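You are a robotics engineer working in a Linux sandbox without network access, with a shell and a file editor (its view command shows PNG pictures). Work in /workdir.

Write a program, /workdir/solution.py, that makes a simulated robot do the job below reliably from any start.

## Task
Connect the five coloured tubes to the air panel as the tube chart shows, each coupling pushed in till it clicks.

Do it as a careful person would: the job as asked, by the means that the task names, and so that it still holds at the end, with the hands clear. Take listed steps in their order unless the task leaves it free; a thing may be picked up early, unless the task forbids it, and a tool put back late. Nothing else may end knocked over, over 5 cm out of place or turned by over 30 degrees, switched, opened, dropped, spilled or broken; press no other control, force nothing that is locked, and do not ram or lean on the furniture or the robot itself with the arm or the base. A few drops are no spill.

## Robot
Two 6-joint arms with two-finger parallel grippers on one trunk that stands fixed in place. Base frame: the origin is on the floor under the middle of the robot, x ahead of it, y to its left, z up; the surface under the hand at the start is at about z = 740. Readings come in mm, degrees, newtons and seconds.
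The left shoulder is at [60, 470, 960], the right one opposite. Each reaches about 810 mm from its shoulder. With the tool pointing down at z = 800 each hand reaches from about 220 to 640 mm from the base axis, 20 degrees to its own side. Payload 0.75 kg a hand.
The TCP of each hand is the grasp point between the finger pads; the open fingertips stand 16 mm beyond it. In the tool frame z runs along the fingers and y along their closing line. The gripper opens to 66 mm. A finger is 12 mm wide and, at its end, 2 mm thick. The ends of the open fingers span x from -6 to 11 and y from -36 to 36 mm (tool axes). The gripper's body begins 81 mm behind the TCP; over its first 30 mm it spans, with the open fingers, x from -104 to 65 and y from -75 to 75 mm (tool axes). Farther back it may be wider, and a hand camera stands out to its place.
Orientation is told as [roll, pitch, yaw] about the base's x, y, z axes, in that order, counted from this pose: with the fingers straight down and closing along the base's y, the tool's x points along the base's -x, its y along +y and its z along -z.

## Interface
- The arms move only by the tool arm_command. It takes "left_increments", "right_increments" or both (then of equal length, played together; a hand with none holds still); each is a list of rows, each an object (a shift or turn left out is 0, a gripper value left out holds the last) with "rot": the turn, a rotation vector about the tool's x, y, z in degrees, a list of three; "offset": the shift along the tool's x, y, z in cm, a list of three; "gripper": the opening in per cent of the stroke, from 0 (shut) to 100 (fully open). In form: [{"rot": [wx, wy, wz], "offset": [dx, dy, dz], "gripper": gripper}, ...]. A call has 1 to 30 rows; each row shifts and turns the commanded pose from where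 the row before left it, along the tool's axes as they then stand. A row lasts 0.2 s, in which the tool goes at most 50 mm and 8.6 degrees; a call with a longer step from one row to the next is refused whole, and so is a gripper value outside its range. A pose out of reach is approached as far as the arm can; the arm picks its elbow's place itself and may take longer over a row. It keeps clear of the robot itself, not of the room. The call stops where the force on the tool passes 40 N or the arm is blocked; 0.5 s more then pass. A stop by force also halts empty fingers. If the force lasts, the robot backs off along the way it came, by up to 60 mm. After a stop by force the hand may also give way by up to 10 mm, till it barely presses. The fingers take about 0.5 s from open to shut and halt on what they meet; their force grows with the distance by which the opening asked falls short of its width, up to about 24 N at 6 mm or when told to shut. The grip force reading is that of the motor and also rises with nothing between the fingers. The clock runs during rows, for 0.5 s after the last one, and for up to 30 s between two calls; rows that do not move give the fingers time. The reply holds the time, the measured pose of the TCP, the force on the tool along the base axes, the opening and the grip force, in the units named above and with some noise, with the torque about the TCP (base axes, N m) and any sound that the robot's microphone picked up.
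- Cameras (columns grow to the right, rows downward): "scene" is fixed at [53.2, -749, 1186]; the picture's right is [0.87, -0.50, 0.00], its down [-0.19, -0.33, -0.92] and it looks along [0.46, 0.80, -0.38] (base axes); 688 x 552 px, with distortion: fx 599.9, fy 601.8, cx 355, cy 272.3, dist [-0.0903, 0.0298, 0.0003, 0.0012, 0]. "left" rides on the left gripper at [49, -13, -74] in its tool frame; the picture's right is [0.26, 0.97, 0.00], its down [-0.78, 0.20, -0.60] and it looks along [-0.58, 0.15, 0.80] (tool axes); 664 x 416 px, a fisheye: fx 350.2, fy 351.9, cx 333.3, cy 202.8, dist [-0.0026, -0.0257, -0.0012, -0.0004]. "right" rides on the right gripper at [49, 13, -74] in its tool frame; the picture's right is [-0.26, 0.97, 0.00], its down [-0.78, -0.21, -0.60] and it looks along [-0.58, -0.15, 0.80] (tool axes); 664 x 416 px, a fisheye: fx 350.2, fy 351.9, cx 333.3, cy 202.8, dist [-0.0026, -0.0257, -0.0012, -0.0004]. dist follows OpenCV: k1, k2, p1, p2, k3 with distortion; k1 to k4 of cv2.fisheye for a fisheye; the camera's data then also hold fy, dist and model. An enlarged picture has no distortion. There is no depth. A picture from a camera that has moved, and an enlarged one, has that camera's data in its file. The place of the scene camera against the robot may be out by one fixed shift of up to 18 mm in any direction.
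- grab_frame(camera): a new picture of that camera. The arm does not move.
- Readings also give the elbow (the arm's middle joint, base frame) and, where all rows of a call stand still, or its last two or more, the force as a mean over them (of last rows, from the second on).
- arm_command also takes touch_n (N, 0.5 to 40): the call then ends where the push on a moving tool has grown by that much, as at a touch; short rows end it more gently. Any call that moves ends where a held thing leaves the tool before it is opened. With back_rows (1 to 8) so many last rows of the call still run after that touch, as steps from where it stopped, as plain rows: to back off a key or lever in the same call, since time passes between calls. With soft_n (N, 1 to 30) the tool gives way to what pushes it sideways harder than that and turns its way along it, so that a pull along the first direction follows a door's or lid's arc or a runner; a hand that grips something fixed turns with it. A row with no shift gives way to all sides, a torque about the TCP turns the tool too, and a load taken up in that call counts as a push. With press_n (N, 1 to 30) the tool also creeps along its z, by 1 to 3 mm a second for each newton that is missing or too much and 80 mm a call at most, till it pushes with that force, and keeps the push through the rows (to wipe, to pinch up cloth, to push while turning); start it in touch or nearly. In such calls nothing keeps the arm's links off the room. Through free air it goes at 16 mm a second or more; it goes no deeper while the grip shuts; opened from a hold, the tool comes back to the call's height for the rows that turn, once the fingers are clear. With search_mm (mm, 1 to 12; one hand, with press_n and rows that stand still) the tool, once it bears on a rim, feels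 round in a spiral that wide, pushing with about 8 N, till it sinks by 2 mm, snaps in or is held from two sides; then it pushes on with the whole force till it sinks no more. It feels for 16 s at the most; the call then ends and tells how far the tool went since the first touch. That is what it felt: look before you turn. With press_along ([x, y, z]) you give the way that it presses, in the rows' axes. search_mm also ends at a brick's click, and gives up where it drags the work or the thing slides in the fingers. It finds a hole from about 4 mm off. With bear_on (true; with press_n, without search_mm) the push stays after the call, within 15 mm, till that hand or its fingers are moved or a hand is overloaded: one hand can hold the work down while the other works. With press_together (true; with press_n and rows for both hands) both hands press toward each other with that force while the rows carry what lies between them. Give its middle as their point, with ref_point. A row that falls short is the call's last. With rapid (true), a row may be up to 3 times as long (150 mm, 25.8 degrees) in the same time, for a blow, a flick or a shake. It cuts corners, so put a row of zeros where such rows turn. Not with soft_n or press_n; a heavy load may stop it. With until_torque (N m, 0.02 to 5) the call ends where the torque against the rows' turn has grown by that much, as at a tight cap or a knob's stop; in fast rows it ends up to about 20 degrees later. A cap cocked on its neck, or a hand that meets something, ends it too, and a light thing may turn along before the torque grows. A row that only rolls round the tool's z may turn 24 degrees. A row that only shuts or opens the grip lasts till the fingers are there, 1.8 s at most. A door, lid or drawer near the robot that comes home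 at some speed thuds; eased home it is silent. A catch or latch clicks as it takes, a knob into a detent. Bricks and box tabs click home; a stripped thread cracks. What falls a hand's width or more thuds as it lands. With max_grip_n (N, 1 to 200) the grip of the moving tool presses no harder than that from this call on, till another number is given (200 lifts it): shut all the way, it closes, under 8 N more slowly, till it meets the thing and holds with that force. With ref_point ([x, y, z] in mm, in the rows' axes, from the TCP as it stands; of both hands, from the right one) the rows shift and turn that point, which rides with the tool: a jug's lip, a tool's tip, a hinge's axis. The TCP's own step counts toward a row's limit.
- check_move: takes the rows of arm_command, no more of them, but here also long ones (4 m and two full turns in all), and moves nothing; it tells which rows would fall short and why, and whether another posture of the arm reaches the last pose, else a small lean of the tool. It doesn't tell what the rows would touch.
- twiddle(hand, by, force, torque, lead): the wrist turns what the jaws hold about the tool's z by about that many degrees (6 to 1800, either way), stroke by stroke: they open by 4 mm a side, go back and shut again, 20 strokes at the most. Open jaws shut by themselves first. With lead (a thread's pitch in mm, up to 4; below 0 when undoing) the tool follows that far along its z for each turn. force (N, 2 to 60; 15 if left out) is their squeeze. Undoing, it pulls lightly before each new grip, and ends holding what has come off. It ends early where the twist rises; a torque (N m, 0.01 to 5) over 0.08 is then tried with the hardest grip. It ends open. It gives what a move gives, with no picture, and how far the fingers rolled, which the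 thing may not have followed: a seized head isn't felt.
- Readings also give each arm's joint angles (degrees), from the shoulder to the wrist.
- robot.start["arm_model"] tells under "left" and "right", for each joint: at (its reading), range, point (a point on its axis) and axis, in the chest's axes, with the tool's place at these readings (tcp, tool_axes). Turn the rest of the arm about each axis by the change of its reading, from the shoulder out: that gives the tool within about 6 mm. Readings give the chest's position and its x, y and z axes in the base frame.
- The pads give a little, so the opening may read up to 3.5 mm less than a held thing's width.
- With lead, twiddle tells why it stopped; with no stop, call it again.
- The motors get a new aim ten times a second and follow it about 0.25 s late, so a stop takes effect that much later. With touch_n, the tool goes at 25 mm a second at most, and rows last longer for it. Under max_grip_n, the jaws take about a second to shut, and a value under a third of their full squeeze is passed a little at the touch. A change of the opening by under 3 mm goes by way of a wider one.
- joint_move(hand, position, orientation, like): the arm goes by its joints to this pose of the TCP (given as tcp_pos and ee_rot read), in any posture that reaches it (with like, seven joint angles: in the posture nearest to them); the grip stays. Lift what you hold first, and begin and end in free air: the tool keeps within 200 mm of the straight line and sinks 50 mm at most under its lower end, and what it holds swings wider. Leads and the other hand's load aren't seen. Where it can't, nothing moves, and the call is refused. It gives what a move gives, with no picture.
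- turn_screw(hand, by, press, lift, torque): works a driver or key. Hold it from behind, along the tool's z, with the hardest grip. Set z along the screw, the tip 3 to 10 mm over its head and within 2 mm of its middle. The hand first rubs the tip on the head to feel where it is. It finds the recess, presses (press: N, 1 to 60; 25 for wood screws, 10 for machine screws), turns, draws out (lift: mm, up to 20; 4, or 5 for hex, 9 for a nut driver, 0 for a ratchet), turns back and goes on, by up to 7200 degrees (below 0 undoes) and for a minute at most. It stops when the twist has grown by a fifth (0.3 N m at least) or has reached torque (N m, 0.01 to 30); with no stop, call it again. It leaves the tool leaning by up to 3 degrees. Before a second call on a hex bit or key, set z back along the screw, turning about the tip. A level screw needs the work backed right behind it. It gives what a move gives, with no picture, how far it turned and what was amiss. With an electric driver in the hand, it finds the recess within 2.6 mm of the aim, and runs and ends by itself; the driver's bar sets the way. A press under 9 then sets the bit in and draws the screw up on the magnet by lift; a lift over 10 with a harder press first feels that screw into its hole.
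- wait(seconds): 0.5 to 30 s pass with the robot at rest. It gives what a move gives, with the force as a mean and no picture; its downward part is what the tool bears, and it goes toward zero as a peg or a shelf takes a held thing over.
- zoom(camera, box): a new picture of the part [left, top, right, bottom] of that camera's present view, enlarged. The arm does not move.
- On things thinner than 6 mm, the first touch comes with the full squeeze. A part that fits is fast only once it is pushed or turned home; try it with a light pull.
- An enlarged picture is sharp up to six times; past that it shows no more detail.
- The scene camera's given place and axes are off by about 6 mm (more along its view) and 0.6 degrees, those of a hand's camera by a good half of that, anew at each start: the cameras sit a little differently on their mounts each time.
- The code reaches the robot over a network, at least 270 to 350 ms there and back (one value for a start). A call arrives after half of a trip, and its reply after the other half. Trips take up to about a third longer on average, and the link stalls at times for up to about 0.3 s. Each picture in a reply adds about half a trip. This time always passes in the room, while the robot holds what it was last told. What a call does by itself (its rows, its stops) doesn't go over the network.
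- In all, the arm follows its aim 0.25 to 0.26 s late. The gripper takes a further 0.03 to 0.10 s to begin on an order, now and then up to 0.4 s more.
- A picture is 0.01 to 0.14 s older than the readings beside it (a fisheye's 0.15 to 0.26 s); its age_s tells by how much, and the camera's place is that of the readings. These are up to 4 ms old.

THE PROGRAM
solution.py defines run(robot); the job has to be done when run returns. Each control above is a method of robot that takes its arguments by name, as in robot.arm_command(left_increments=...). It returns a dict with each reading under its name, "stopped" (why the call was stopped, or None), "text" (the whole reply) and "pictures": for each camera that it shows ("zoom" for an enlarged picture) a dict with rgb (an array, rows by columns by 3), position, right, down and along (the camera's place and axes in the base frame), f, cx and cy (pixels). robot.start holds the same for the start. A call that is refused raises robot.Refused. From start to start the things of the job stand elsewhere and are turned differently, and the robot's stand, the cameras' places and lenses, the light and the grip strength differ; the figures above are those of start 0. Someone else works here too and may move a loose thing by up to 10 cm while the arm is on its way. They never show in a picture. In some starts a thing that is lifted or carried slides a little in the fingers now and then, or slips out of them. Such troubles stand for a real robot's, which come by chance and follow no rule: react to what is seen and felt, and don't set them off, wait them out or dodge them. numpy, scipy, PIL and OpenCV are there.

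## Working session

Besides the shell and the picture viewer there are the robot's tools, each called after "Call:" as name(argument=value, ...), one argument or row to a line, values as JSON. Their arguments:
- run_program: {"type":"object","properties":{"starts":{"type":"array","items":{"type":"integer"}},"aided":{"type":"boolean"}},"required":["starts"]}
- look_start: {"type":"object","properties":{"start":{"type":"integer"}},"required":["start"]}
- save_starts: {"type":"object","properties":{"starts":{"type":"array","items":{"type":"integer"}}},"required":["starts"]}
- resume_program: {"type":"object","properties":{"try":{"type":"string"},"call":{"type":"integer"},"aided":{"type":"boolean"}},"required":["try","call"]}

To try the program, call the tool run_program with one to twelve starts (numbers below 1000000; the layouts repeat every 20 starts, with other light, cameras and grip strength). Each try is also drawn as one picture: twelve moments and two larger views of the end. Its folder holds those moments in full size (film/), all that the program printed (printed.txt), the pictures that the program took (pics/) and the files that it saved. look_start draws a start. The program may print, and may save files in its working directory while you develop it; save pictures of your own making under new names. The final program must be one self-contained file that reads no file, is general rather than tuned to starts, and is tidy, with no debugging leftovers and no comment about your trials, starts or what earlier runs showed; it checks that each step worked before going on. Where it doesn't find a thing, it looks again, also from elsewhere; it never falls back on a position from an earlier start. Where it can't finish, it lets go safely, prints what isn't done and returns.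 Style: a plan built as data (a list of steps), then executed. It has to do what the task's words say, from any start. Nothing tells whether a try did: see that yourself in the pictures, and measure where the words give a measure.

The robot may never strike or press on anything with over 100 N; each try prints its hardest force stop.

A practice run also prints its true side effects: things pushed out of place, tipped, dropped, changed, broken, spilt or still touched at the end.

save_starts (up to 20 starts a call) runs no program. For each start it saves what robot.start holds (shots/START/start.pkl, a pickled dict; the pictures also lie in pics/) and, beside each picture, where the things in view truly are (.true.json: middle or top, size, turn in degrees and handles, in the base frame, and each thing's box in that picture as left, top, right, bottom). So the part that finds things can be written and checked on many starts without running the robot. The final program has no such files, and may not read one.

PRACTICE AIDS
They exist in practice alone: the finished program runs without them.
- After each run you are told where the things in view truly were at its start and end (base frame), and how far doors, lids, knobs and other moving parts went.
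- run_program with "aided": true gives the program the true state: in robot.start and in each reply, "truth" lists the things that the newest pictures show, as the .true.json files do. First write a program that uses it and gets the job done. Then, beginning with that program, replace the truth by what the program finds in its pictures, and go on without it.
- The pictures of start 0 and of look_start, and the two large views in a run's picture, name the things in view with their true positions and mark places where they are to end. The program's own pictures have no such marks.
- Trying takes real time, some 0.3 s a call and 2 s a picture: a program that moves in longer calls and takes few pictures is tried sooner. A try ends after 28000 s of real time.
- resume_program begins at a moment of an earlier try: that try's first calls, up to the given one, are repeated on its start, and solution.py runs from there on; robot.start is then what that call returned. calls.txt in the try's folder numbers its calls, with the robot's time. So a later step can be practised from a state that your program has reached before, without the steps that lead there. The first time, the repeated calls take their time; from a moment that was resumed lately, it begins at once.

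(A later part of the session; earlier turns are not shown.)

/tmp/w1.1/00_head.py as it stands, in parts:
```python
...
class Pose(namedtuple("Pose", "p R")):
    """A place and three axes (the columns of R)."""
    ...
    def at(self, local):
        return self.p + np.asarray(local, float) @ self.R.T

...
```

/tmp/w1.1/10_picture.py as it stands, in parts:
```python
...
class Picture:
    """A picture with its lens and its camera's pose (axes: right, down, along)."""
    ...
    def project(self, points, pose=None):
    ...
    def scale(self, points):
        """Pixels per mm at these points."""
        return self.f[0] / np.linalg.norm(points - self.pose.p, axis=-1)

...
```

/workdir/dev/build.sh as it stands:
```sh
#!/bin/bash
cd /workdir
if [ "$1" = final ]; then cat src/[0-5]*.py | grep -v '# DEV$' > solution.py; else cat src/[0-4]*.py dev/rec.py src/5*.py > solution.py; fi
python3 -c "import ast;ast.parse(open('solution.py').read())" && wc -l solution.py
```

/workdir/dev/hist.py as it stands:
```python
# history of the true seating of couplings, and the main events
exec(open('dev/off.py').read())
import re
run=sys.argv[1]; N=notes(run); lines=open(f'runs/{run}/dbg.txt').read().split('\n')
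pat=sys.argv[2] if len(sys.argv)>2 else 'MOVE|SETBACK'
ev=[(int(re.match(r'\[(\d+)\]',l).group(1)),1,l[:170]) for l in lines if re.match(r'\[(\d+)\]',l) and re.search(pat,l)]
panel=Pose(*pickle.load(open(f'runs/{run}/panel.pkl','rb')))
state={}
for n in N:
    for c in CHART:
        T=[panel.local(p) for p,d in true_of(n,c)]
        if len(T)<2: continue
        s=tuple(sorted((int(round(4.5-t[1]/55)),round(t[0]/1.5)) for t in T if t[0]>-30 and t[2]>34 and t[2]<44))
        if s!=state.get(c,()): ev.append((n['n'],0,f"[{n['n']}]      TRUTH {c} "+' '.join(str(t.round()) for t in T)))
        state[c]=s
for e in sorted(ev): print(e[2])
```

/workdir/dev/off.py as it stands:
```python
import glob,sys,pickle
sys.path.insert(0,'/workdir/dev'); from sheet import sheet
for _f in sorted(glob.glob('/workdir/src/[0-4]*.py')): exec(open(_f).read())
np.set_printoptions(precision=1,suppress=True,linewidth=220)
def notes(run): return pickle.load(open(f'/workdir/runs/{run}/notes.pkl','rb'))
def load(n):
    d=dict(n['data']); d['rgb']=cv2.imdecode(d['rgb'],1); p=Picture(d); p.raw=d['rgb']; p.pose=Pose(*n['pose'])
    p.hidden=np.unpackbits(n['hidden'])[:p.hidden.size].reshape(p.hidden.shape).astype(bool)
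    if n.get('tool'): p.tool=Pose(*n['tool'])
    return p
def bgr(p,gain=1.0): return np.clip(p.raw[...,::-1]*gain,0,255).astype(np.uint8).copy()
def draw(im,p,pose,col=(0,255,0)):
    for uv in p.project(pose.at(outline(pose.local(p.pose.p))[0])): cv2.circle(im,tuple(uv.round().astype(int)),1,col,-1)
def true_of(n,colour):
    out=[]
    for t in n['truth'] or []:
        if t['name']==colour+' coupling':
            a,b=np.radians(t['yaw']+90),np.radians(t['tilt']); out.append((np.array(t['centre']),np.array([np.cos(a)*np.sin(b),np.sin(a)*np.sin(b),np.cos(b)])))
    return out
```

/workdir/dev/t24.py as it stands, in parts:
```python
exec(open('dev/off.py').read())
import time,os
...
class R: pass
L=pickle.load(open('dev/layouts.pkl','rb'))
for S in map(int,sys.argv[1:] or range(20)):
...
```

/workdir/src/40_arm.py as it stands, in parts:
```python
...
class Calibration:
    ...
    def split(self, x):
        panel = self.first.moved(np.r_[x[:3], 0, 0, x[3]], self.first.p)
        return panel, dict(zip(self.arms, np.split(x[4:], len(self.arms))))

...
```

Call:
run_program(
  starts=[215,207,206,201,216,219,204,211,218,205],
  aided=true,
)

```text
start 215: the program ran to its end; ended at 874 s after 521 calls; force stops 0; side effects: none; picture: runs/039_start215/film.png
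truly, at the start (base frame, mm): blue tube middle [321.0, 74.0, 744.0]; blue coupling middle [380.0, 166.0, 748.0], turned -55.0 degrees; blue coupling middle [428.0, 99.0, 748.0], turned -55.0 degrees; yellow tube middle [337.0, -211.0, 744.0]; yellow coupling middle [399.0, -122.0, 748.0], turned -56.0 degrees; yellow coupling middle [444.0, -188.0, 748.0], turned -56.0 degrees; green tube middle [278.0, 315.0, 744.0]; green coupling middle [384.0, 340.0, 748.0], turned -98.0 degrees; green coupling middle [372.0, 261.0, 748.0], turned -98.0 degrees; red tube middle [316.0, -327.0, 744.0]; red coupling middle [412.0, -275.0, 748.0], turned -83.0 degrees; red coupling middle [421.0, -354.0, 748.0], turned -83.0 degrees; black tube middle [305.0, -76.0, 749.0]; black coupling middle [400.0, -58.0, 750.0], turned 118.0 degrees; black coupling middle [399.0, -83.0, 749.0], turned 69.0 degrees
truly, at the end (base frame, mm): blue tube middle [388.0, 193.0, 768.0]; blue coupling middle [488.0, 247.0, 780.0], turned -90.0 degrees; blue coupling middle [488.0, 138.0, 780.0], turned -90.0 degrees; yellow tube middle [388.0, 137.0, 769.0]; yellow coupling middle [488.0, 192.0, 780.0], turned -89.0 degrees; yellow coupling middle [488.0, 82.0, 780.0], turned -89.0 degrees; green tube middle [393.0, -55.0, 769.0]; green coupling middle [488.0, 27.0, 780.0], turned -90.0 degrees; green coupling middle [488.0, -137.0, 780.0], turned -90.0 degrees; red tube middle [407.0, -110.0, 770.0]; red coupling middle [488.0, -192.0, 780.0], turned -92.0 degrees; red coupling middle [488.0, -28.0, 780.0], turned -88.0 degrees; black tube middle [404.0, -166.0, 778.0]; black coupling middle [488.0, -83.0, 780.0], turned 92.0 degrees; black coupling middle [488.0, -247.0, 780.0], turned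 88.0 degrees
blue tube: clicked into DRYER IN
blue tube: clicked into AIR OUT
yellow tube: clicked into DRYER OUT
yellow tube: clicked into FILTER IN
green tube: clicked into FILTER OUT
green tube: clicked into METER IN
red tube: clicked into METER OUT
red tube: clicked into MIXER IN
black tube: clicked into COUNTER IN
black tube: clicked into MIXER OUT
All five tubes are connected.

start 207: the program ran to its end; ended at 964 s after 581 calls; force stops 0; side effects: none; picture: runs/039_start207/film.png
truly, at the start (base frame, mm): blue tube middle [376.0, 72.0, 744.0]; blue coupling middle [475.0, 117.0, 748.0], turned -87.0 degrees; blue coupling middle [480.0, 38.0, 748.0], turned -87.0 degrees; yellow tube middle [372.0, -263.0, 744.0]; yellow coupling middle [470.0, -216.0, 748.0], turned -86.0 degrees; yellow coupling middle [476.0, -296.0, 748.0], turned -86.0 degrees; green tube middle [402.0, 225.0, 744.0]; green coupling middle [507.0, 252.0, 748.0], turned -98.0 degrees; green coupling middle [497.0, 173.0, 748.0], turned -98.0 degrees; red tube middle [262.0, -283.0, 744.0]; red coupling middle [366.0, -248.0, 748.0], turned -93.0 degrees; red coupling middle [361.0, -332.0, 748.0], turned -95.0 degrees; black tube middle [388.0, -93.0, 744.0]; black coupling middle [480.0, -35.0, 748.0], turned -80.0 degrees; black coupling middle [495.0, -114.0, 748.0], turned -80.0 degrees
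truly, at the end (base frame, mm): blue tube middle [439.0, 92.0, 767.0]; blue coupling middle [538.0, 147.0, 780.0], turned -90.0 degrees; blue coupling middle [538.0, 37.0, 780.0], turned -90.0 degrees; yellow tube middle [438.0, 40.0, 769.0]; yellow coupling middle [538.0, 93.0, 780.0], turned -90.0 degrees; yellow coupling middle [537.0, -17.0, 780.0], turned -93.0 degrees; green tube middle [444.0, -155.0, 764.0]; green coupling middle [538.0, -73.0, 780.0], turned -89.0 degrees; green coupling middle [538.0, -237.0, 780.0], turned -91.0 degrees; red tube middle [453.0, -214.0, 779.0]; red coupling middle [538.0, -292.0, 780.0], turned -92.0 degrees; red coupling middle [538.0, -128.0, 780.0], turned -90.0 degrees; black tube middle [443.0, -264.0, 767.0]; black coupling middle [537.0, -183.0, 780.0], turned -89.0 degrees; black coupling middle [538.0, -347.0, 780.0], turned -91.0 degrees
blue tube: clicked into DRYER IN
blue tube: clicked into AIR OUT
yellow tube: clicked into DRYER OUT
yellow tube: clicked into FILTER IN
green tube: clicked into FILTER OUT
green tube: clicked into METER IN
black tube: clicked into MIXER OUT
black tube: clicked into COUNTER IN
red tube: clicked into METER OUT
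red tube: clicked into MIXER IN
All five tubes are connected.

start 206: the program ran to its end; ended at 988 s after 568 calls; force stops 0; side effects: none; picture: runs/039_start206/film.png
truly, at the start (base frame, mm): blue tube middle [278.0, 107.0, 744.0]; blue coupling middle [377.0, 151.0, 748.0], turned -88.0 degrees; blue coupling middle [382.0, 72.0, 748.0], turned -88.0 degrees; yellow tube middle [372.0, -83.0, 746.0]; yellow coupling middle [476.0, -35.0, 748.0], turned -109.0 degrees; yellow coupling middle [450.0, -111.0, 748.0], turned -110.0 degrees; green tube middle [380.0, 394.0, 744.0]; green coupling middle [488.0, 409.0, 748.0], turned -104.0 degrees; green coupling middle [469.0, 331.0, 748.0], turned -104.0 degrees; red tube middle [284.0, -144.0, 745.0]; red coupling middle [377.0, -86.0, 749.0], turned -80.0 degrees; red coupling middle [391.0, -166.0, 748.0], turned -81.0 degrees; black tube middle [391.0, 164.0, 744.0]; black coupling middle [499.0, 163.0, 748.0], turned -113.0 degrees; black coupling middle [469.0, 89.0, 748.0], turned -112.0 degrees
truly, at the end (base frame, mm): blue tube middle [439.0, 242.0, 766.0]; blue coupling middle [538.0, 298.0, 780.0], turned -90.0 degrees; blue coupling middle [538.0, 188.0, 780.0], turned -90.0 degrees; yellow tube middle [450.0, 155.0, 770.0]; yellow coupling middle [538.0, 243.0, 780.0], turned -90.0 degrees; yellow coupling middle [537.0, 133.0, 780.0], turned -90.0 degrees; green tube middle [444.0, -5.0, 762.0]; green coupling middle [538.0, 77.0, 780.0], turned -89.0 degrees; green coupling middle [538.0, -87.0, 780.0], turned -91.0 degrees; red tube middle [455.0, -64.0, 779.0]; red coupling middle [538.0, -141.0, 780.0], turned -92.0 degrees; red coupling middle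 [538.0, 22.0, 780.0], turned -88.0 degrees; black tube middle [444.0, -113.0, 766.0]; black coupling middle [538.0, -33.0, 780.0], turned -89.0 degrees; black coupling middle [538.0, -197.0, 780.0], turned -91.0 degrees
blue tube: clicked into AIR OUT
blue tube: clicked into DRYER IN
yellow tube: clicked into DRYER OUT
yellow tube: clicked into FILTER IN
green tube: clicked into FILTER OUT
green tube: clicked into METER IN
black tube: clicked into MIXER OUT
black tube: clicked into COUNTER IN
red tube: clicked into METER OUT
red tube: clicked into MIXER IN
All five tubes are connected.

start 201: the program ran to its end; ended at 966 s after 591 calls; force stops 0; side effects: none; picture: runs/039_start201/film.png
truly, at the start (base frame, mm): blue tube middle [329.0, 20.0, 745.0]; blue coupling middle [389.0, 115.0, 748.0], turned -54.0 degrees; blue coupling middle [438.0, 36.0, 748.0], turned -59.0 degrees; yellow tube middle [388.0, -210.0, 744.0]; yellow coupling middle [483.0, -157.0, 748.0], turned -82.0 degrees; yellow coupling middle [494.0, -236.0, 748.0], turned -82.0 degrees; green tube middle [379.0, 134.0, 744.0]; green coupling middle [467.0, 198.0, 748.0], turned -76.0 degrees; green coupling middle [487.0, 120.0, 748.0], turned -75.0 degrees; red tube middle [333.0, -398.0, 744.0]; red coupling middle [402.0, -314.0, 748.0], turned -61.0 degrees; red coupling middle [441.0, -384.0, 748.0], turned -61.0 degrees; black tube middle [383.0, -99.0, 744.0]; black coupling middle [472.0, -37.0, 748.0], turned -77.0 degrees; black coupling middle [490.0, -115.0, 748.0], turned -77.0 degrees
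truly, at the end (base frame, mm): blue tube middle [438.0, 143.0, 771.0]; blue coupling middle [538.0, 198.0, 780.0], turned -89.0 degrees; blue coupling middle [538.0, 88.0, 780.0], turned -91.0 degrees; yellow tube middle [438.0, 88.0, 768.0]; yellow coupling middle [538.0, 143.0, 780.0], turned -90.0 degrees; yellow coupling middle [537.0, 33.0, 780.0], turned -90.0 degrees; green tube middle [443.0, -105.0, 772.0]; green coupling middle [538.0, -22.0, 780.0], turned -90.0 degrees; green coupling middle [538.0, -187.0, 780.0], turned -91.0 degrees; red tube middle [453.0, -164.0, 779.0]; red coupling middle [538.0, -241.0, 780.0], turned -93.0 degrees; red coupling middle [538.0, -78.0, 780.0], turned -87.0 degrees; black tube middle [444.0, -213.0, 764.0]; black coupling middle [538.0, -133.0, 780.0], turned -89.0 degrees; black coupling middle [539.0, -297.0, 780.0], turned -91.0 degrees
yellow tube: clicked into DRYER OUT
yellow tube: clicked into FILTER IN
blue tube: clicked into AIR OUT
blue tube: clicked into DRYER IN
black tube: clicked into MIXER OUT
black tube: clicked into COUNTER IN
green tube: clicked into METER IN
green tube: clicked into FILTER OUT
red tube: clicked into METER OUT
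red tube: clicked into MIXER IN
All five tubes are connected.

start 216: the program ran to its end; ended at 1078 s after 646 calls; force stops 0; side effects: none; picture: runs/039_start216/film.png
truly, at the start (base frame, mm): blue tube middle [293.0, 91.0, 744.0]; blue coupling middle [393.0, 135.0, 748.0], turned -88.0 degrees; blue coupling middle [396.0, 55.0, 748.0], turned -87.0 degrees; yellow tube middle [296.0, -216.0, 749.0]; yellow coupling middle [393.0, -205.0, 750.0], turned 113.0 degrees; yellow coupling middle [390.0, -230.0, 749.0], turned 65.0 degrees; green tube middle [371.0, 291.0, 744.0]; green coupling middle [480.0, 290.0, 748.0], turned -112.0 degrees; green coupling middle [450.0, 216.0, 748.0], turned -112.0 degrees; red tube middle [348.0, -291.0, 744.0]; red coupling middle [455.0, -275.0, 748.0], turned -103.0 degrees; red coupling middle [437.0, -352.0, 748.0], turned -103.0 degrees; black tube middle [315.0, -94.0, 744.0]; black coupling middle [398.0, -28.0, 748.0], turned -73.0 degrees; black coupling middle [421.0, -89.0, 748.0], turned -66.0 degrees
truly, at the end (base frame, mm): blue tube middle [388.0, 142.0, 768.0]; blue coupling middle [488.0, 197.0, 780.0], turned -89.0 degrees; blue coupling middle [487.0, 88.0, 780.0], turned -91.0 degrees; yellow tube middle [388.0, 87.0, 776.0]; yellow coupling middle [488.0, 32.0, 780.0], turned 90.0 degrees; yellow coupling middle [488.0, 143.0, 780.0], turned 90.0 degrees; green tube middle [393.0, -104.0, 770.0]; green coupling middle [488.0, -23.0, 780.0], turned -90.0 degrees; green coupling middle [488.0, -187.0, 780.0], turned -91.0 degrees; red tube middle [407.0, -161.0, 770.0]; red coupling middle [488.0, -242.0, 780.0], turned -93.0 degrees; red coupling middle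 [487.0, -79.0, 780.0], turned -87.0 degrees; black tube middle [404.0, -215.0, 772.0]; black coupling middle [488.0, -296.0, 780.0], turned -93.0 degrees; black coupling middle [488.0, -133.0, 780.0], turned -89.0 degrees
blue tube: clicked into AIR OUT
blue tube: clicked into DRYER IN
yellow tube: the hand has no room at the coupling
yellow tube: clicked into DRYER OUT
yellow tube: clicked into FILTER IN
green tube: clicked into FILTER OUT
green tube: clicked into METER IN
red tube: clicked into METER OUT
red tube: clicked into MIXER IN
black tube: clicked into COUNTER IN
black tube: clicked into MIXER OUT
All five tubes are connected.

start 219: the program ran to its end; ended at 817 s after 522 calls; force stops 0; side effects: none; picture: runs/039_start219/film.png
truly, at the start (base frame, mm): blue tube middle [299.0, 187.0, 744.0]; blue coupling middle [403.0, 221.0, 748.0], turned -93.0 degrees; blue coupling middle [398.0, 141.0, 748.0], turned -93.0 degrees; yellow tube middle [295.0, -173.0, 744.0]; yellow coupling middle [366.0, -105.0, 748.0], turned -67.0 degrees; yellow coupling middle [381.0, -121.0, 748.0], turned -39.0 degrees; green tube middle [346.0, 338.0, 744.0]; green coupling middle [439.0, 394.0, 748.0], turned -81.0 degrees; green coupling middle [452.0, 315.0, 748.0], turned -81.0 degrees; red tube middle [338.0, -280.0, 744.0]; red coupling middle [443.0, -266.0, 748.0], turned -105.0 degrees; red coupling middle [431.0, -338.0, 748.0], turned -101.0 degrees; black tube middle [333.0, -21.0, 744.0]; black coupling middle [425.0, 37.0, 748.0], turned -80.0 degrees; black coupling middle [439.0, -42.0, 748.0], turned -80.0 degrees; tube chart middle [731.0, -78.0, 903.0], turned -89.0 degrees
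truly, at the end (base frame, mm): blue tube middle [389.0, 193.0, 769.0]; blue coupling middle [488.0, 247.0, 780.0], turned -90.0 degrees; blue coupling middle [488.0, 137.0, 780.0], turned -90.0 degrees; yellow tube middle [388.0, 137.0, 770.0]; yellow coupling middle [488.0, 193.0, 780.0], turned -90.0 degrees; yellow coupling middle [488.0, 82.0, 780.0], turned -90.0 degrees; green tube middle [392.0, -56.0, 769.0]; green coupling middle [487.0, 27.0, 780.0], turned -89.0 degrees; green coupling middle [488.0, -138.0, 780.0], turned -90.0 degrees; red tube middle [406.0, -109.0, 771.0]; red coupling middle [488.0, -192.0, 780.0], turned -93.0 degrees; red coupling middle [488.0, -28.0, 780.0], turned -89.0 degrees; black tube middle [404.0, -165.0, 772.0]; black coupling middle [488.0, -247.0, 780.0], turned -93.0 degrees; black coupling middle [488.0, -83.0, 780.0], turned -88.0 degrees
blue tube: clicked into DRYER IN
blue tube: clicked into AIR OUT
yellow tube: clicked into DRYER OUT
yellow tube: clicked into FILTER IN
green tube: clicked into FILTER OUT
green tube: clicked into METER IN
red tube: clicked into METER OUT
red tube: clicked into MIXER IN
black tube: clicked into COUNTER IN
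black tube: clicked into MIXER OUT
All five tubes are connected.

start 204: the program ran to its end; ended at 882 s after 551 calls; force stops 0; side effects: none; picture: runs/039_start204/film.png
truly, at the start (base frame, mm): blue tube middle [367.0, 115.0, 744.0]; blue coupling middle [467.0, 158.0, 748.0], turned -88.0 degrees; blue coupling middle [470.0, 78.0, 748.0], turned -88.0 degrees; yellow tube middle [357.0, -91.0, 744.0]; yellow coupling middle [466.0, -79.0, 748.0], turned -105.0 degrees; yellow coupling middle [444.0, -156.0, 748.0], turned -106.0 degrees; green tube middle [290.0, 272.0, 744.0]; green coupling middle [376.0, 338.0, 748.0], turned -74.0 degrees; green coupling middle [398.0, 262.0, 748.0], turned -74.0 degrees; red tube middle [366.0, -299.0, 744.0]; red coupling middle [447.0, -226.0, 748.0], turned -70.0 degrees; red coupling middle [475.0, -301.0, 748.0], turned -70.0 degrees; black tube middle [384.0, 0.0, 744.0]; black coupling middle [485.0, 40.0, 748.0], turned -90.0 degrees; black coupling middle [485.0, -40.0, 748.0], turned -90.0 degrees
truly, at the end (base frame, mm): blue tube middle [439.0, 193.0, 768.0]; blue coupling middle [538.0, 247.0, 780.0], turned -90.0 degrees; blue coupling middle [538.0, 138.0, 780.0], turned -90.0 degrees; yellow tube middle [439.0, 138.0, 769.0]; yellow coupling middle [538.0, 193.0, 780.0], turned -90.0 degrees; yellow coupling middle [538.0, 82.0, 780.0], turned -90.0 degrees; green tube middle [444.0, -55.0, 764.0]; green coupling middle [538.0, 27.0, 780.0], turned -89.0 degrees; green coupling middle [538.0, -137.0, 780.0], turned -91.0 degrees; red tube middle [454.0, -116.0, 780.0]; red coupling middle [538.0, -192.0, 780.0], turned -91.0 degrees; red coupling middle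 [538.0, -28.0, 780.0], turned -88.0 degrees; black tube middle [443.0, -164.0, 767.0]; black coupling middle [538.0, -83.0, 780.0], turned -89.0 degrees; black coupling middle [538.0, -247.0, 780.0], turned -91.0 degrees
blue tube: clicked into DRYER IN
blue tube: clicked into AIR OUT
yellow tube: clicked into DRYER OUT
yellow tube: clicked into FILTER IN
green tube: clicked into FILTER OUT
green tube: clicked into METER IN
black tube: clicked into MIXER OUT
black tube: clicked into COUNTER IN
red tube: clicked into METER OUT
red tube: clicked into MIXER IN
All five tubes are connected.

start 211: the program ran to its end; ended at 889 s after 543 calls; force stops 0; side effects: none; picture: runs/039_start211/film.png
truly, at the start (base frame, mm): blue tube middle [438.0, 266.0, 751.0]; blue coupling middle [523.0, 191.0, 749.0], turned -153.0 degrees; blue coupling middle [429.0, 154.0, 749.0], turned -162.0 degrees; yellow tube middle [397.0, -12.0, 744.0]; yellow coupling middle [505.0, -1.0, 748.0], turned -106.0 degrees; yellow coupling middle [483.0, -78.0, 748.0], turned -106.0 degrees; green tube middle [397.0, 276.0, 744.0]; green coupling middle [456.0, 364.0, 748.0], turned -57.0 degrees; green coupling middle [504.0, 303.0, 748.0], turned -56.0 degrees; red tube middle [333.0, -167.0, 744.0]; red coupling middle [442.0, -159.0, 748.0], turned -108.0 degrees; red coupling middle [417.0, -235.0, 748.0], turned -108.0 degrees; black tube middle [347.0, 59.0, 746.0]; black coupling middle [456.0, 46.0, 748.0], turned -117.0 degrees; black coupling middle [418.0, -21.0, 749.0], turned -116.0 degrees
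truly, at the end (base frame, mm): blue tube middle [438.0, 193.0, 768.0]; blue coupling middle [538.0, 247.0, 780.0], turned -90.0 degrees; blue coupling middle [538.0, 137.0, 780.0], turned -90.0 degrees; yellow tube middle [438.0, 138.0, 770.0]; yellow coupling middle [538.0, 192.0, 780.0], turned -90.0 degrees; yellow coupling middle [538.0, 82.0, 780.0], turned -90.0 degrees; green tube middle [444.0, -54.0, 765.0]; green coupling middle [538.0, 27.0, 780.0], turned -89.0 degrees; green coupling middle [538.0, -137.0, 780.0], turned -91.0 degrees; red tube middle [453.0, -114.0, 780.0]; red coupling middle [538.0, -192.0, 780.0], turned -92.0 degrees; red coupling middle [538.0, -28.0, 780.0], turned -88.0 degrees; black tube middle [444.0, -163.0, 766.0]; black coupling middle [538.0, -83.0, 780.0], turned -89.0 degrees; black coupling middle [538.0, -247.0, 780.0], turned -91.0 degrees
blue tube: clicked into DRYER IN
blue tube: clicked into AIR OUT
yellow tube: clicked into DRYER OUT
yellow tube: clicked into FILTER IN
green tube: clicked into METER IN
green tube: clicked into FILTER OUT
black tube: clicked into MIXER OUT
black tube: clicked into COUNTER IN
red tube: clicked into METER OUT
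red tube: clicked into MIXER IN
All five tubes are connected.

start 218: the program ran to its end; ended at 890 s after 546 calls; force stops 0; side effects: none; picture: runs/039_start218/film.png
truly, at the start (base frame, mm): blue tube middle [366.0, 13.0, 744.0]; blue coupling middle [459.0, 70.0, 748.0], turned -80.0 degrees; blue coupling middle [472.0, -9.0, 748.0], turned -80.0 degrees; yellow tube middle [331.0, -352.0, 745.0]; yellow coupling middle [390.0, -262.0, 748.0], turned -55.0 degrees; yellow coupling middle [437.0, -325.0, 748.0], turned -54.0 degrees; green tube middle [431.0, 191.0, 744.0]; green coupling middle [521.0, 251.0, 748.0], turned -78.0 degrees; green coupling middle [538.0, 173.0, 748.0], turned -78.0 degrees; red tube middle [322.0, -513.0, 744.0]; red coupling middle [394.0, -430.0, 748.0], turned -62.0 degrees; red coupling middle [431.0, -501.0, 748.0], turned -62.0 degrees; black tube middle [391.0, -243.0, 744.0]; black coupling middle [471.0, -170.0, 748.0], turned -69.0 degrees; black coupling middle [499.0, -245.0, 748.0], turned -69.0 degrees; tube chart middle [785.0, -79.0, 903.0], turned -93.0 degrees
truly, at the end (base frame, mm): blue tube middle [451.0, 43.0, 774.0]; blue coupling middle [538.0, -12.0, 780.0], turned -91.0 degrees; blue coupling middle [538.0, 97.0, 780.0], turned -88.0 degrees; yellow tube middle [439.0, -14.0, 766.0]; yellow coupling middle [538.0, 42.0, 780.0], turned -89.0 degrees; yellow coupling middle [538.0, -67.0, 780.0], turned -90.0 degrees; green tube middle [443.0, -207.0, 767.0]; green coupling middle [538.0, -123.0, 780.0], turned -89.0 degrees; green coupling middle [538.0, -287.0, 780.0], turned -91.0 degrees; red tube middle [454.0, -255.0, 780.0]; red coupling middle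 [538.0, -342.0, 780.0], turned -92.0 degrees; red coupling middle [538.0, -178.0, 780.0], turned -88.0 degrees; black tube middle [444.0, -315.0, 765.0]; black coupling middle [538.0, -233.0, 780.0], turned -89.0 degrees; black coupling middle [538.0, -397.0, 780.0], turned -91.0 degrees
black tube: clicked into MIXER OUT
black tube: clicked into COUNTER IN
green tube: clicked into METER IN
green tube: clicked into FILTER OUT
red tube: clicked into MIXER IN
red tube: clicked into METER OUT
yellow tube: clicked into FILTER IN
yellow tube: clicked into DRYER OUT
blue tube: clicked into DRYER IN
blue tube: clicked into AIR OUT
All five tubes are connected.

start 205: the program ran to its end; ended at 841 s after 530 calls; force stops 0; side effects: none; picture: runs/039_start205/film.png
truly, at the start (base frame, mm): blue tube middle [302.0, 38.0, 744.0]; blue coupling middle [401.0, 83.0, 748.0], turned -87.0 degrees; blue coupling middle [405.0, 3.0, 748.0], turned -87.0 degrees; yellow tube middle [272.0, -226.0, 744.0]; yellow coupling middle [374.0, -188.0, 748.0], turned -91.0 degrees; yellow coupling middle [373.0, -268.0, 748.0], turned -91.0 degrees; green tube middle [282.0, 141.0, 744.0]; green coupling middle [372.0, 203.0, 748.0], turned -77.0 degrees; green coupling middle [389.0, 124.0, 748.0], turned -77.0 degrees; red tube middle [336.0, -445.0, 744.0]; red coupling middle [398.0, -355.0, 748.0], turned -56.0 degrees; red coupling middle [442.0, -422.0, 748.0], turned -56.0 degrees; black tube middle [320.0, -57.0, 744.0]; black coupling middle [428.0, -63.0, 748.0], turned -115.0 degrees; black coupling middle [395.0, -136.0, 748.0], turned -115.0 degrees; tube chart middle [749.0, -146.0, 903.0], turned -90.0 degrees
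truly, at the end (base frame, mm): blue tube middle [388.0, 93.0, 770.0]; blue coupling middle [488.0, 148.0, 780.0], turned -90.0 degrees; blue coupling middle [488.0, 38.0, 780.0], turned -90.0 degrees; yellow tube middle [389.0, 37.0, 768.0]; yellow coupling middle [488.0, 92.0, 780.0], turned -89.0 degrees; yellow coupling middle [488.0, -17.0, 780.0], turned -91.0 degrees; green tube middle [394.0, -158.0, 765.0]; green coupling middle [488.0, -73.0, 780.0], turned -88.0 degrees; green coupling middle [488.0, -237.0, 780.0], turned -91.0 degrees; red tube middle [405.0, -206.0, 779.0]; red coupling middle [488.0, -292.0, 780.0], turned -92.0 degrees; red coupling middle [488.0, -128.0, 780.0], turned -88.0 degrees; black tube middle [395.0, -265.0, 763.0]; black coupling middle [488.0, -183.0, 780.0], turned -89.0 degrees; black coupling middle [488.0, -347.0, 780.0], turned -90.0 degrees
black tube: clicked into COUNTER IN
black tube: clicked into MIXER OUT
green tube: clicked into METER IN
green tube: clicked into FILTER OUT
red tube: clicked into MIXER IN
red tube: clicked into METER OUT
yellow tube: clicked into FILTER IN
yellow tube: clicked into DRYER OUT
blue tube: clicked into AIR OUT
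blue tube: clicked into DRYER IN
All five tubes are connected.
```

```bash
cd /workdir && for r in runs/039*; do echo $r $(grep -c MOVE $r/dbg.txt) $(grep -c SETBACK $r/dbg.txt) $(grep "crowd" $r/dbg.txt | awk '{print $3}' | sort -n | tail -2 | tr '\n' ' ') $(grep "real time" $r/dbg.txt | cut -c1-50); done; python3 dev/hist.py 039_start216 'MOVE|SETBACK|PLAN|TUG' | cut -c1-170; grep -l -i chart dev/t*.py; python3 - <<'E'
import json,glob
t=json.load(open(glob.glob('/workdir/shots/3/pics/*scene.true.json')[0]))
print([x for x in (t if isinstance(t,list) else t.get('things',t)) if 'chart' in str(x)])
E
cat runs/033_start200000/pics/$(ls runs/033_start200000/pics | grep json | sed -n 5p) | head -c 700
```

```text
runs/039_start201 15 0 18.79 22.61 [591] real time 1134.40 cpu 79.55 seated [0, 1, 2,
runs/039_start204 13 0 7.53 10.22 [551] real time 1086.08 cpu 69.31 seated [0, 1, 2,
runs/039_start205 12 0 0.00 0.16 [530] real time 1010.01 cpu 53.21 seated [0, 1, 2,
runs/039_start206 14 0 68.00 75.33 [568] real time 1171.68 cpu 71.10 seated [0, 1, 2,
runs/039_start207 14 0 7.69 203.91 [581] real time 1164.49 cpu 71.48 seated [0, 1, 2,
runs/039_start211 13 0 145.94 257.94 [543] real time 1094.49 cpu 61.39 seated [0, 1, 2,
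runs/039_start215 12 0 0.92 15.40 [521] real time 1050.24 cpu 62.25 seated [0, 1, 2,
runs/039_start216 17 1 91.94 142.86 [646] real time 1247.95 cpu 86.30 seated [0, 1, 2,
runs/039_start218 13 0 0.00 4.31 [546] real time 1095.11 cpu 62.63 seated [0, 1, 2,
runs/039_start219 12 0 29.77 52.28 [522] real time 984.84 cpu 58.78 seated [0, 1, 2,
[54] MOVE black right [-80.2 -42.7   8.7] 25 port None spot -520.00 mate 1
[54] PLAN [] blaR@-520< yelR@-20> bluL0> bluL2 yelL1> yelL3 greL@-40> greR4> greR7 redR8> redR5 blaR9> blaR6
[84] MOVE yellow right [-111.2 -180.2    8.7] -18 port None spot -20.00 mate -1
[84] PLAN [] yelR@-20> bluL0> bluL2 yelL1> yelL3 greL@-40> greR4> greR7 redR8> redR5 blaR9> blaR6
[111] MOVE yellow left [-101.6   69.4    8.5] 53 port None spot 460.00 mate 1
[111] PLAN [] yelL@460< greL@-40> bluL2< bluL0 yelL1> yelL3 greR4> greR7 redR8> redR5 blaR9> blaR6
[139] MOVE green left [-16.9 340.5   6.6] -23 port None spot -40.00 mate -1
[139] PLAN [] greL@-40> bluL2< bluL0 yelL1> yelL3 greR4> greR7 redR8> redR5 blaR9> blaR6
[164] MOVE blue left [-104.9  109.7    7.9] 2 port 2 spot None mate 1
[164] PLAN [] bluL2< bluL0 yelL1> yelL3 greR4> greR7 redR8> redR5 blaR9> blaR6
[203]      TRUTH blue [-67. 267.   9.] [-14. 141.  41.]
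[203] MOVE blue left [-63.8 264.9   6.9] 29 port 0 spot None mate 0
[244]      TRUTH blue [-13. 250.  41.] [-14. 141.  41.]
[249] MOVE yellow left [-101.4  515.7   10.2] 11 port 1 spot None mate -1
[249] PLAN [] yelL1> yelL3 greR4> greR7 redR8> redR5 blaR9> blaR6
[254] SETBACK the hand has no room at the coupling 
[262] MOVE yellow left [-101.5  515.7   10. ] 11 port 1 spot None mate -1
[262] PLAN [] yelL1> yelL3 greR4> greR7 redR8> redR5 blaR9> blaR6
[265] TUG 1.13 (array([-174.2,  500.9,   17.9]), array([-18.4, -67.5,   0. ]))
[283] MOVE yellow left [-101.6  417.6   11.1] 28 port None spot 360.00 mate 1
[283] PLAN [] yelL@360< yelL1> yelL3 greR4> greR7 redR8> redR5 blaR9> blaR6
[308] MOVE yellow left [-115.7  410.6   10.1] 14 port 1 spot None mate -1
[308] PLAN [] yelL1> yelL3 greR4> greR7 redR8> redR5 blaR9> blaR6
[348]      TRUTH yellow [-77.  61.   9.] [-13. 196.  41.]
[348] MOVE yellow left [-77.   58.2  10. ] -39 port 3 spot None mate 0
[395]      TRUTH yellow [-13.  85.  41.] [-13. 196.  41.]
[399] MOVE green right [-94.1  12.7   4.7] 3 port 4 spot None mate -1
[399] PLAN [] greR4> greR7 redR8> redR5 blaR9> blaR6
[439]      TRUTH green [-12.  31.  41.] [-65. -96.   9.]
[439] MOVE green right [-64.4 -99.7   5.1] -31 port 7 spot None mate 0
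[477]      TRUTH green [-12.  30.  41.] [ -12. -134.   41.]
[479] MOVE red right [ -43.7 -225.3    6.8] -13 port 8 spot None mate -1
[479] PLAN [] redR8> redR5 blaR9> blaR6
[517]      TRUTH red [ -11. -189.   41.] [ -46. -300.    9.]
[517] MOVE red right [ -46.6 -303.6    6.7] -20 port 5 spot None mate 0
[555]      TRUTH red [ -11. -189.   41.] [-13. -25.  41.]
[555] MOVE black right [ -94.3 -469.3    6.3] 10 port 9 spot None mate -1
[555] PLAN [] blaR9> blaR6
[595]      TRUTH black [ -11. -244.   41.] [ -56. -364.    9.]
[595] MOVE black right [ -55.8 -367.4    6. ] -25 port 6 spot None mate 0
[632]      TRUTH black [ -11. -243.   41.] [-12. -80.  41.]
dev/t13.py
dev/t16.py
dev/t21.py
dev/t28.py
dev/t35.py
[]
{"position": [296.6, -154.1, 988.3], "right": [0.211, 0.9678, 0.1372], "down": [0.2972, -0.1972, 0.9342], "along": [0.9312, -0.1564, -0.3292], "f": 350.2, "cx": 333.3, "cy": 202.8, "fy": 351.9, "dist": [-0.0026, -0.0257, -0.0012, -0.0004], "model": "fisheye", "age_s": 0.219}
```

```bash
cd /workdir && cat > dev/t38.py <<'E'
exec(open('dev/off.py').read())
import json
L=pickle.load(open('dev/layouts.pkl','rb'))
tiles=[]
for run in sorted(glob.glob('runs/03[34]_*'),key=lambda r:int(r.split('start')[1])%20):
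    S=int(run.split('start')[1])%20; panel=Pose(*L[S]['panel'])
    yy,zz=np.meshgrid(np.arange(260,-260,-1.3),np.arange(300,60,-1.3))
    grid=panel.at(np.stack([0*yy+255,yy,zz],-1))
    best=None
    for f in sorted(glob.glob(run+'/pics/*t.json'))[:22]:
        d=json.load(open(f)); im=cv2.imread(f[:-4]+'png'); d['rgb']=im; p=Picture(d)
        uv=p.project(grid).astype(np.float32); out=cv2.remap(im,uv,None,cv2.INTER_CUBIC)
        mid=out[30:-30,60:-60]; score=(mid.min(2)>90).mean()*p.scale(grid[90,200])**0.5
        if best is None or score>best[0]: best=(score,out)
    out=best[1].copy(); cv2.putText(out,str(S),(3,18),0,0.6,(0,0,255),2); tiles.append(out)
cv2.imwrite('v/a.png',np.vstack([np.hstack(tiles[k:k+4]) for k in range(0,20,4)]))
E
python3 dev/t38.py
```

```text
(no output)
```

View /workdir/v/a.png

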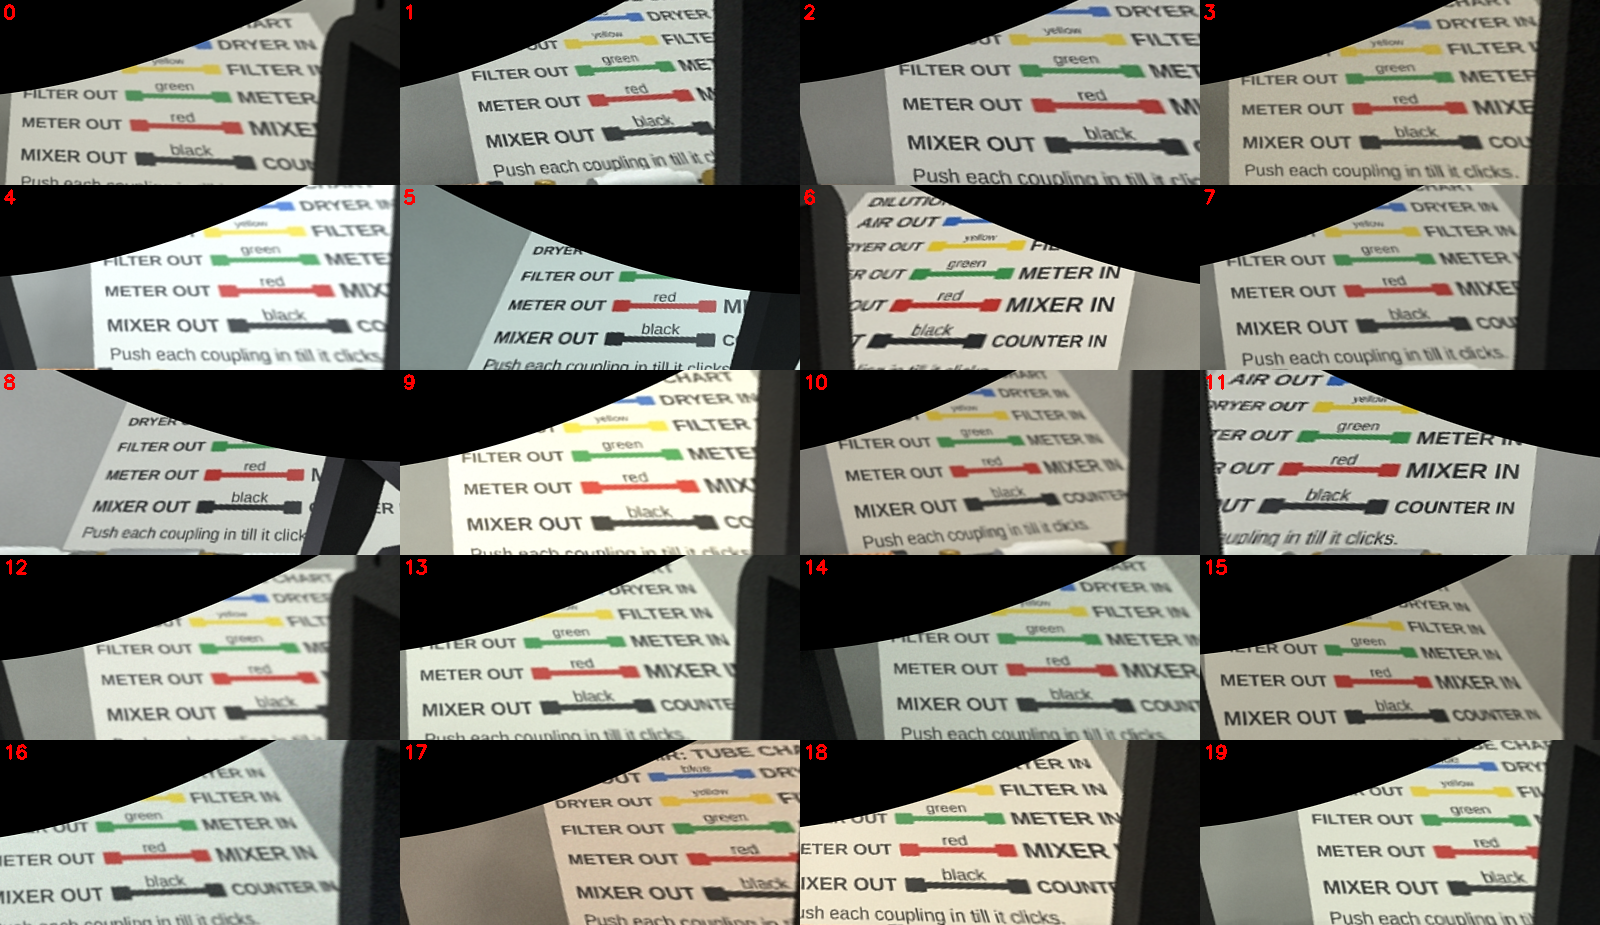

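```bash
cd /workdir && dev/build.sh final && grep -n -i "dbg\|note(\|DEV\|pickle\|open(\|truth\|traceback\|WEIGHT \*\|PUSH\b" solution.py | head; python3 -m pyflakes solution.py 2>/dev/null | head; python3 -c "import solution"; rm -rf __pycache__; diff dev/final_033.py solution.py; cp solution.py dev/final_040.py; rm -rf dev/src_040; cp -r src dev/src_040
```

```text
1762 solution.py
473:        total = total + weight * (agreement if coloured else -agreement)
543:            weights.append((weight * ramp(height, 0, 0.4))[use])
845:        """Take the push of the nudges off."""
851:        """The nudge that makes the soft joints push with one newton in that direction."""
954:    def push(self, friction):
955:        """Push along the port's axis, in steps that keep the soft arm on it. True if the coupling then holds."""
1238:                    heapq.heappush(queue, (promise, next(ticket), cost + extra, steps + more, after, taken))
1546:        push = -arm.force @ down
1547:        if short > 1.5 or push > 9:
1548:            arm.nudge(np.r_[-max(short - 1, 0.4 * (push - 7)) * down, 0, 0, 0])
1182c1182
<             above = 6 * self.hemmed(free, 0, seated) + 0.2 * self.covered(free, 0, seated)
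---
>             above = 6 * self.hemmed(free, 0, seated) + 2.5 * self.covered(free, 0, seated)
1222,1223c1222,1223
<     def plan(self, lies):
<         """The steps that connect these wholly loose tubes, or as many of them as can be (A* search)."""
---
>     def search(self, lies, greed):
>         """A weighted A* search: (how many of the tubes stay loose, steps)."""
1226c1226
<         while queue and best[0] and len(seen) < 6000:
---
>         while queue and best[0] and len(seen) < 3000:
1237c1237
<                     promise = cost + extra + 1.1 * sum(self.outlook(*item, taken) for item in after.items())
---
>                     promise = cost + extra + greed * sum(self.outlook(*item, taken) for item in after.items())
1238a1239,1245
>         return best
> 
>     def plan(self, lies):
>         """The steps that connect these wholly loose tubes, or as many of them as can be."""
>         best = (len(lies), [])
>         for greed in (1.2, 1.6, 3.0):
>             best = cheapest([best, self.search(lies, greed)]) if best[0] else best
1421c1428
<             ends = [end for end in self.ends[colour] if self.trouble("sight", end.place) + self.trouble("tug", end.place) < 3]
---
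>             ends = [end for end in self.ends[colour] if self.trouble("sight", end.place) < 3]
1461a1469
>         self.troubles = [(kind, place) for kind, place in self.troubles if kind != "sight"]
1507c1515
<         """Look at the coupling from two sides. Gives its pose and the pictures."""
---
>         """Look at the coupling from two sides, other ones each time. Gives its pose and the pictures."""
1509,1510c1517,1520
<         tool = cheapest(self.grasps(step, frame))[1]
<         aside = 60 * np.sign(tool.local(arm.chain.shoulder)[1])
---
>         roll = (0, 22, -22)[self.trouble("sight", frame.p) % 3]
>         sway = np.r_[0, 0, abs(roll) / 2, math.radians(roll) * frame.R[:, 0]]
>         tool = cheapest(self.grasps(step, frame))[1].moved(sway, frame.p)
>         aside = 60 * (np.sign(-roll * tool.R[:, 1] @ frame.R[:, 1]) or np.sign(tool.local(arm.chain.shoulder)[1]))
1518c1528
<             tool = cheapest(self.grasps(step, along(end.place, end.axis)))[1]
---
>             tool = cheapest(self.grasps(step, along(end.place, end.axis)))[1].moved(sway, end.place)
1552c1562
<         if crowd > 400 * (1 + failed):
---
>         if crowd > 400 * 2 ** failed:
```

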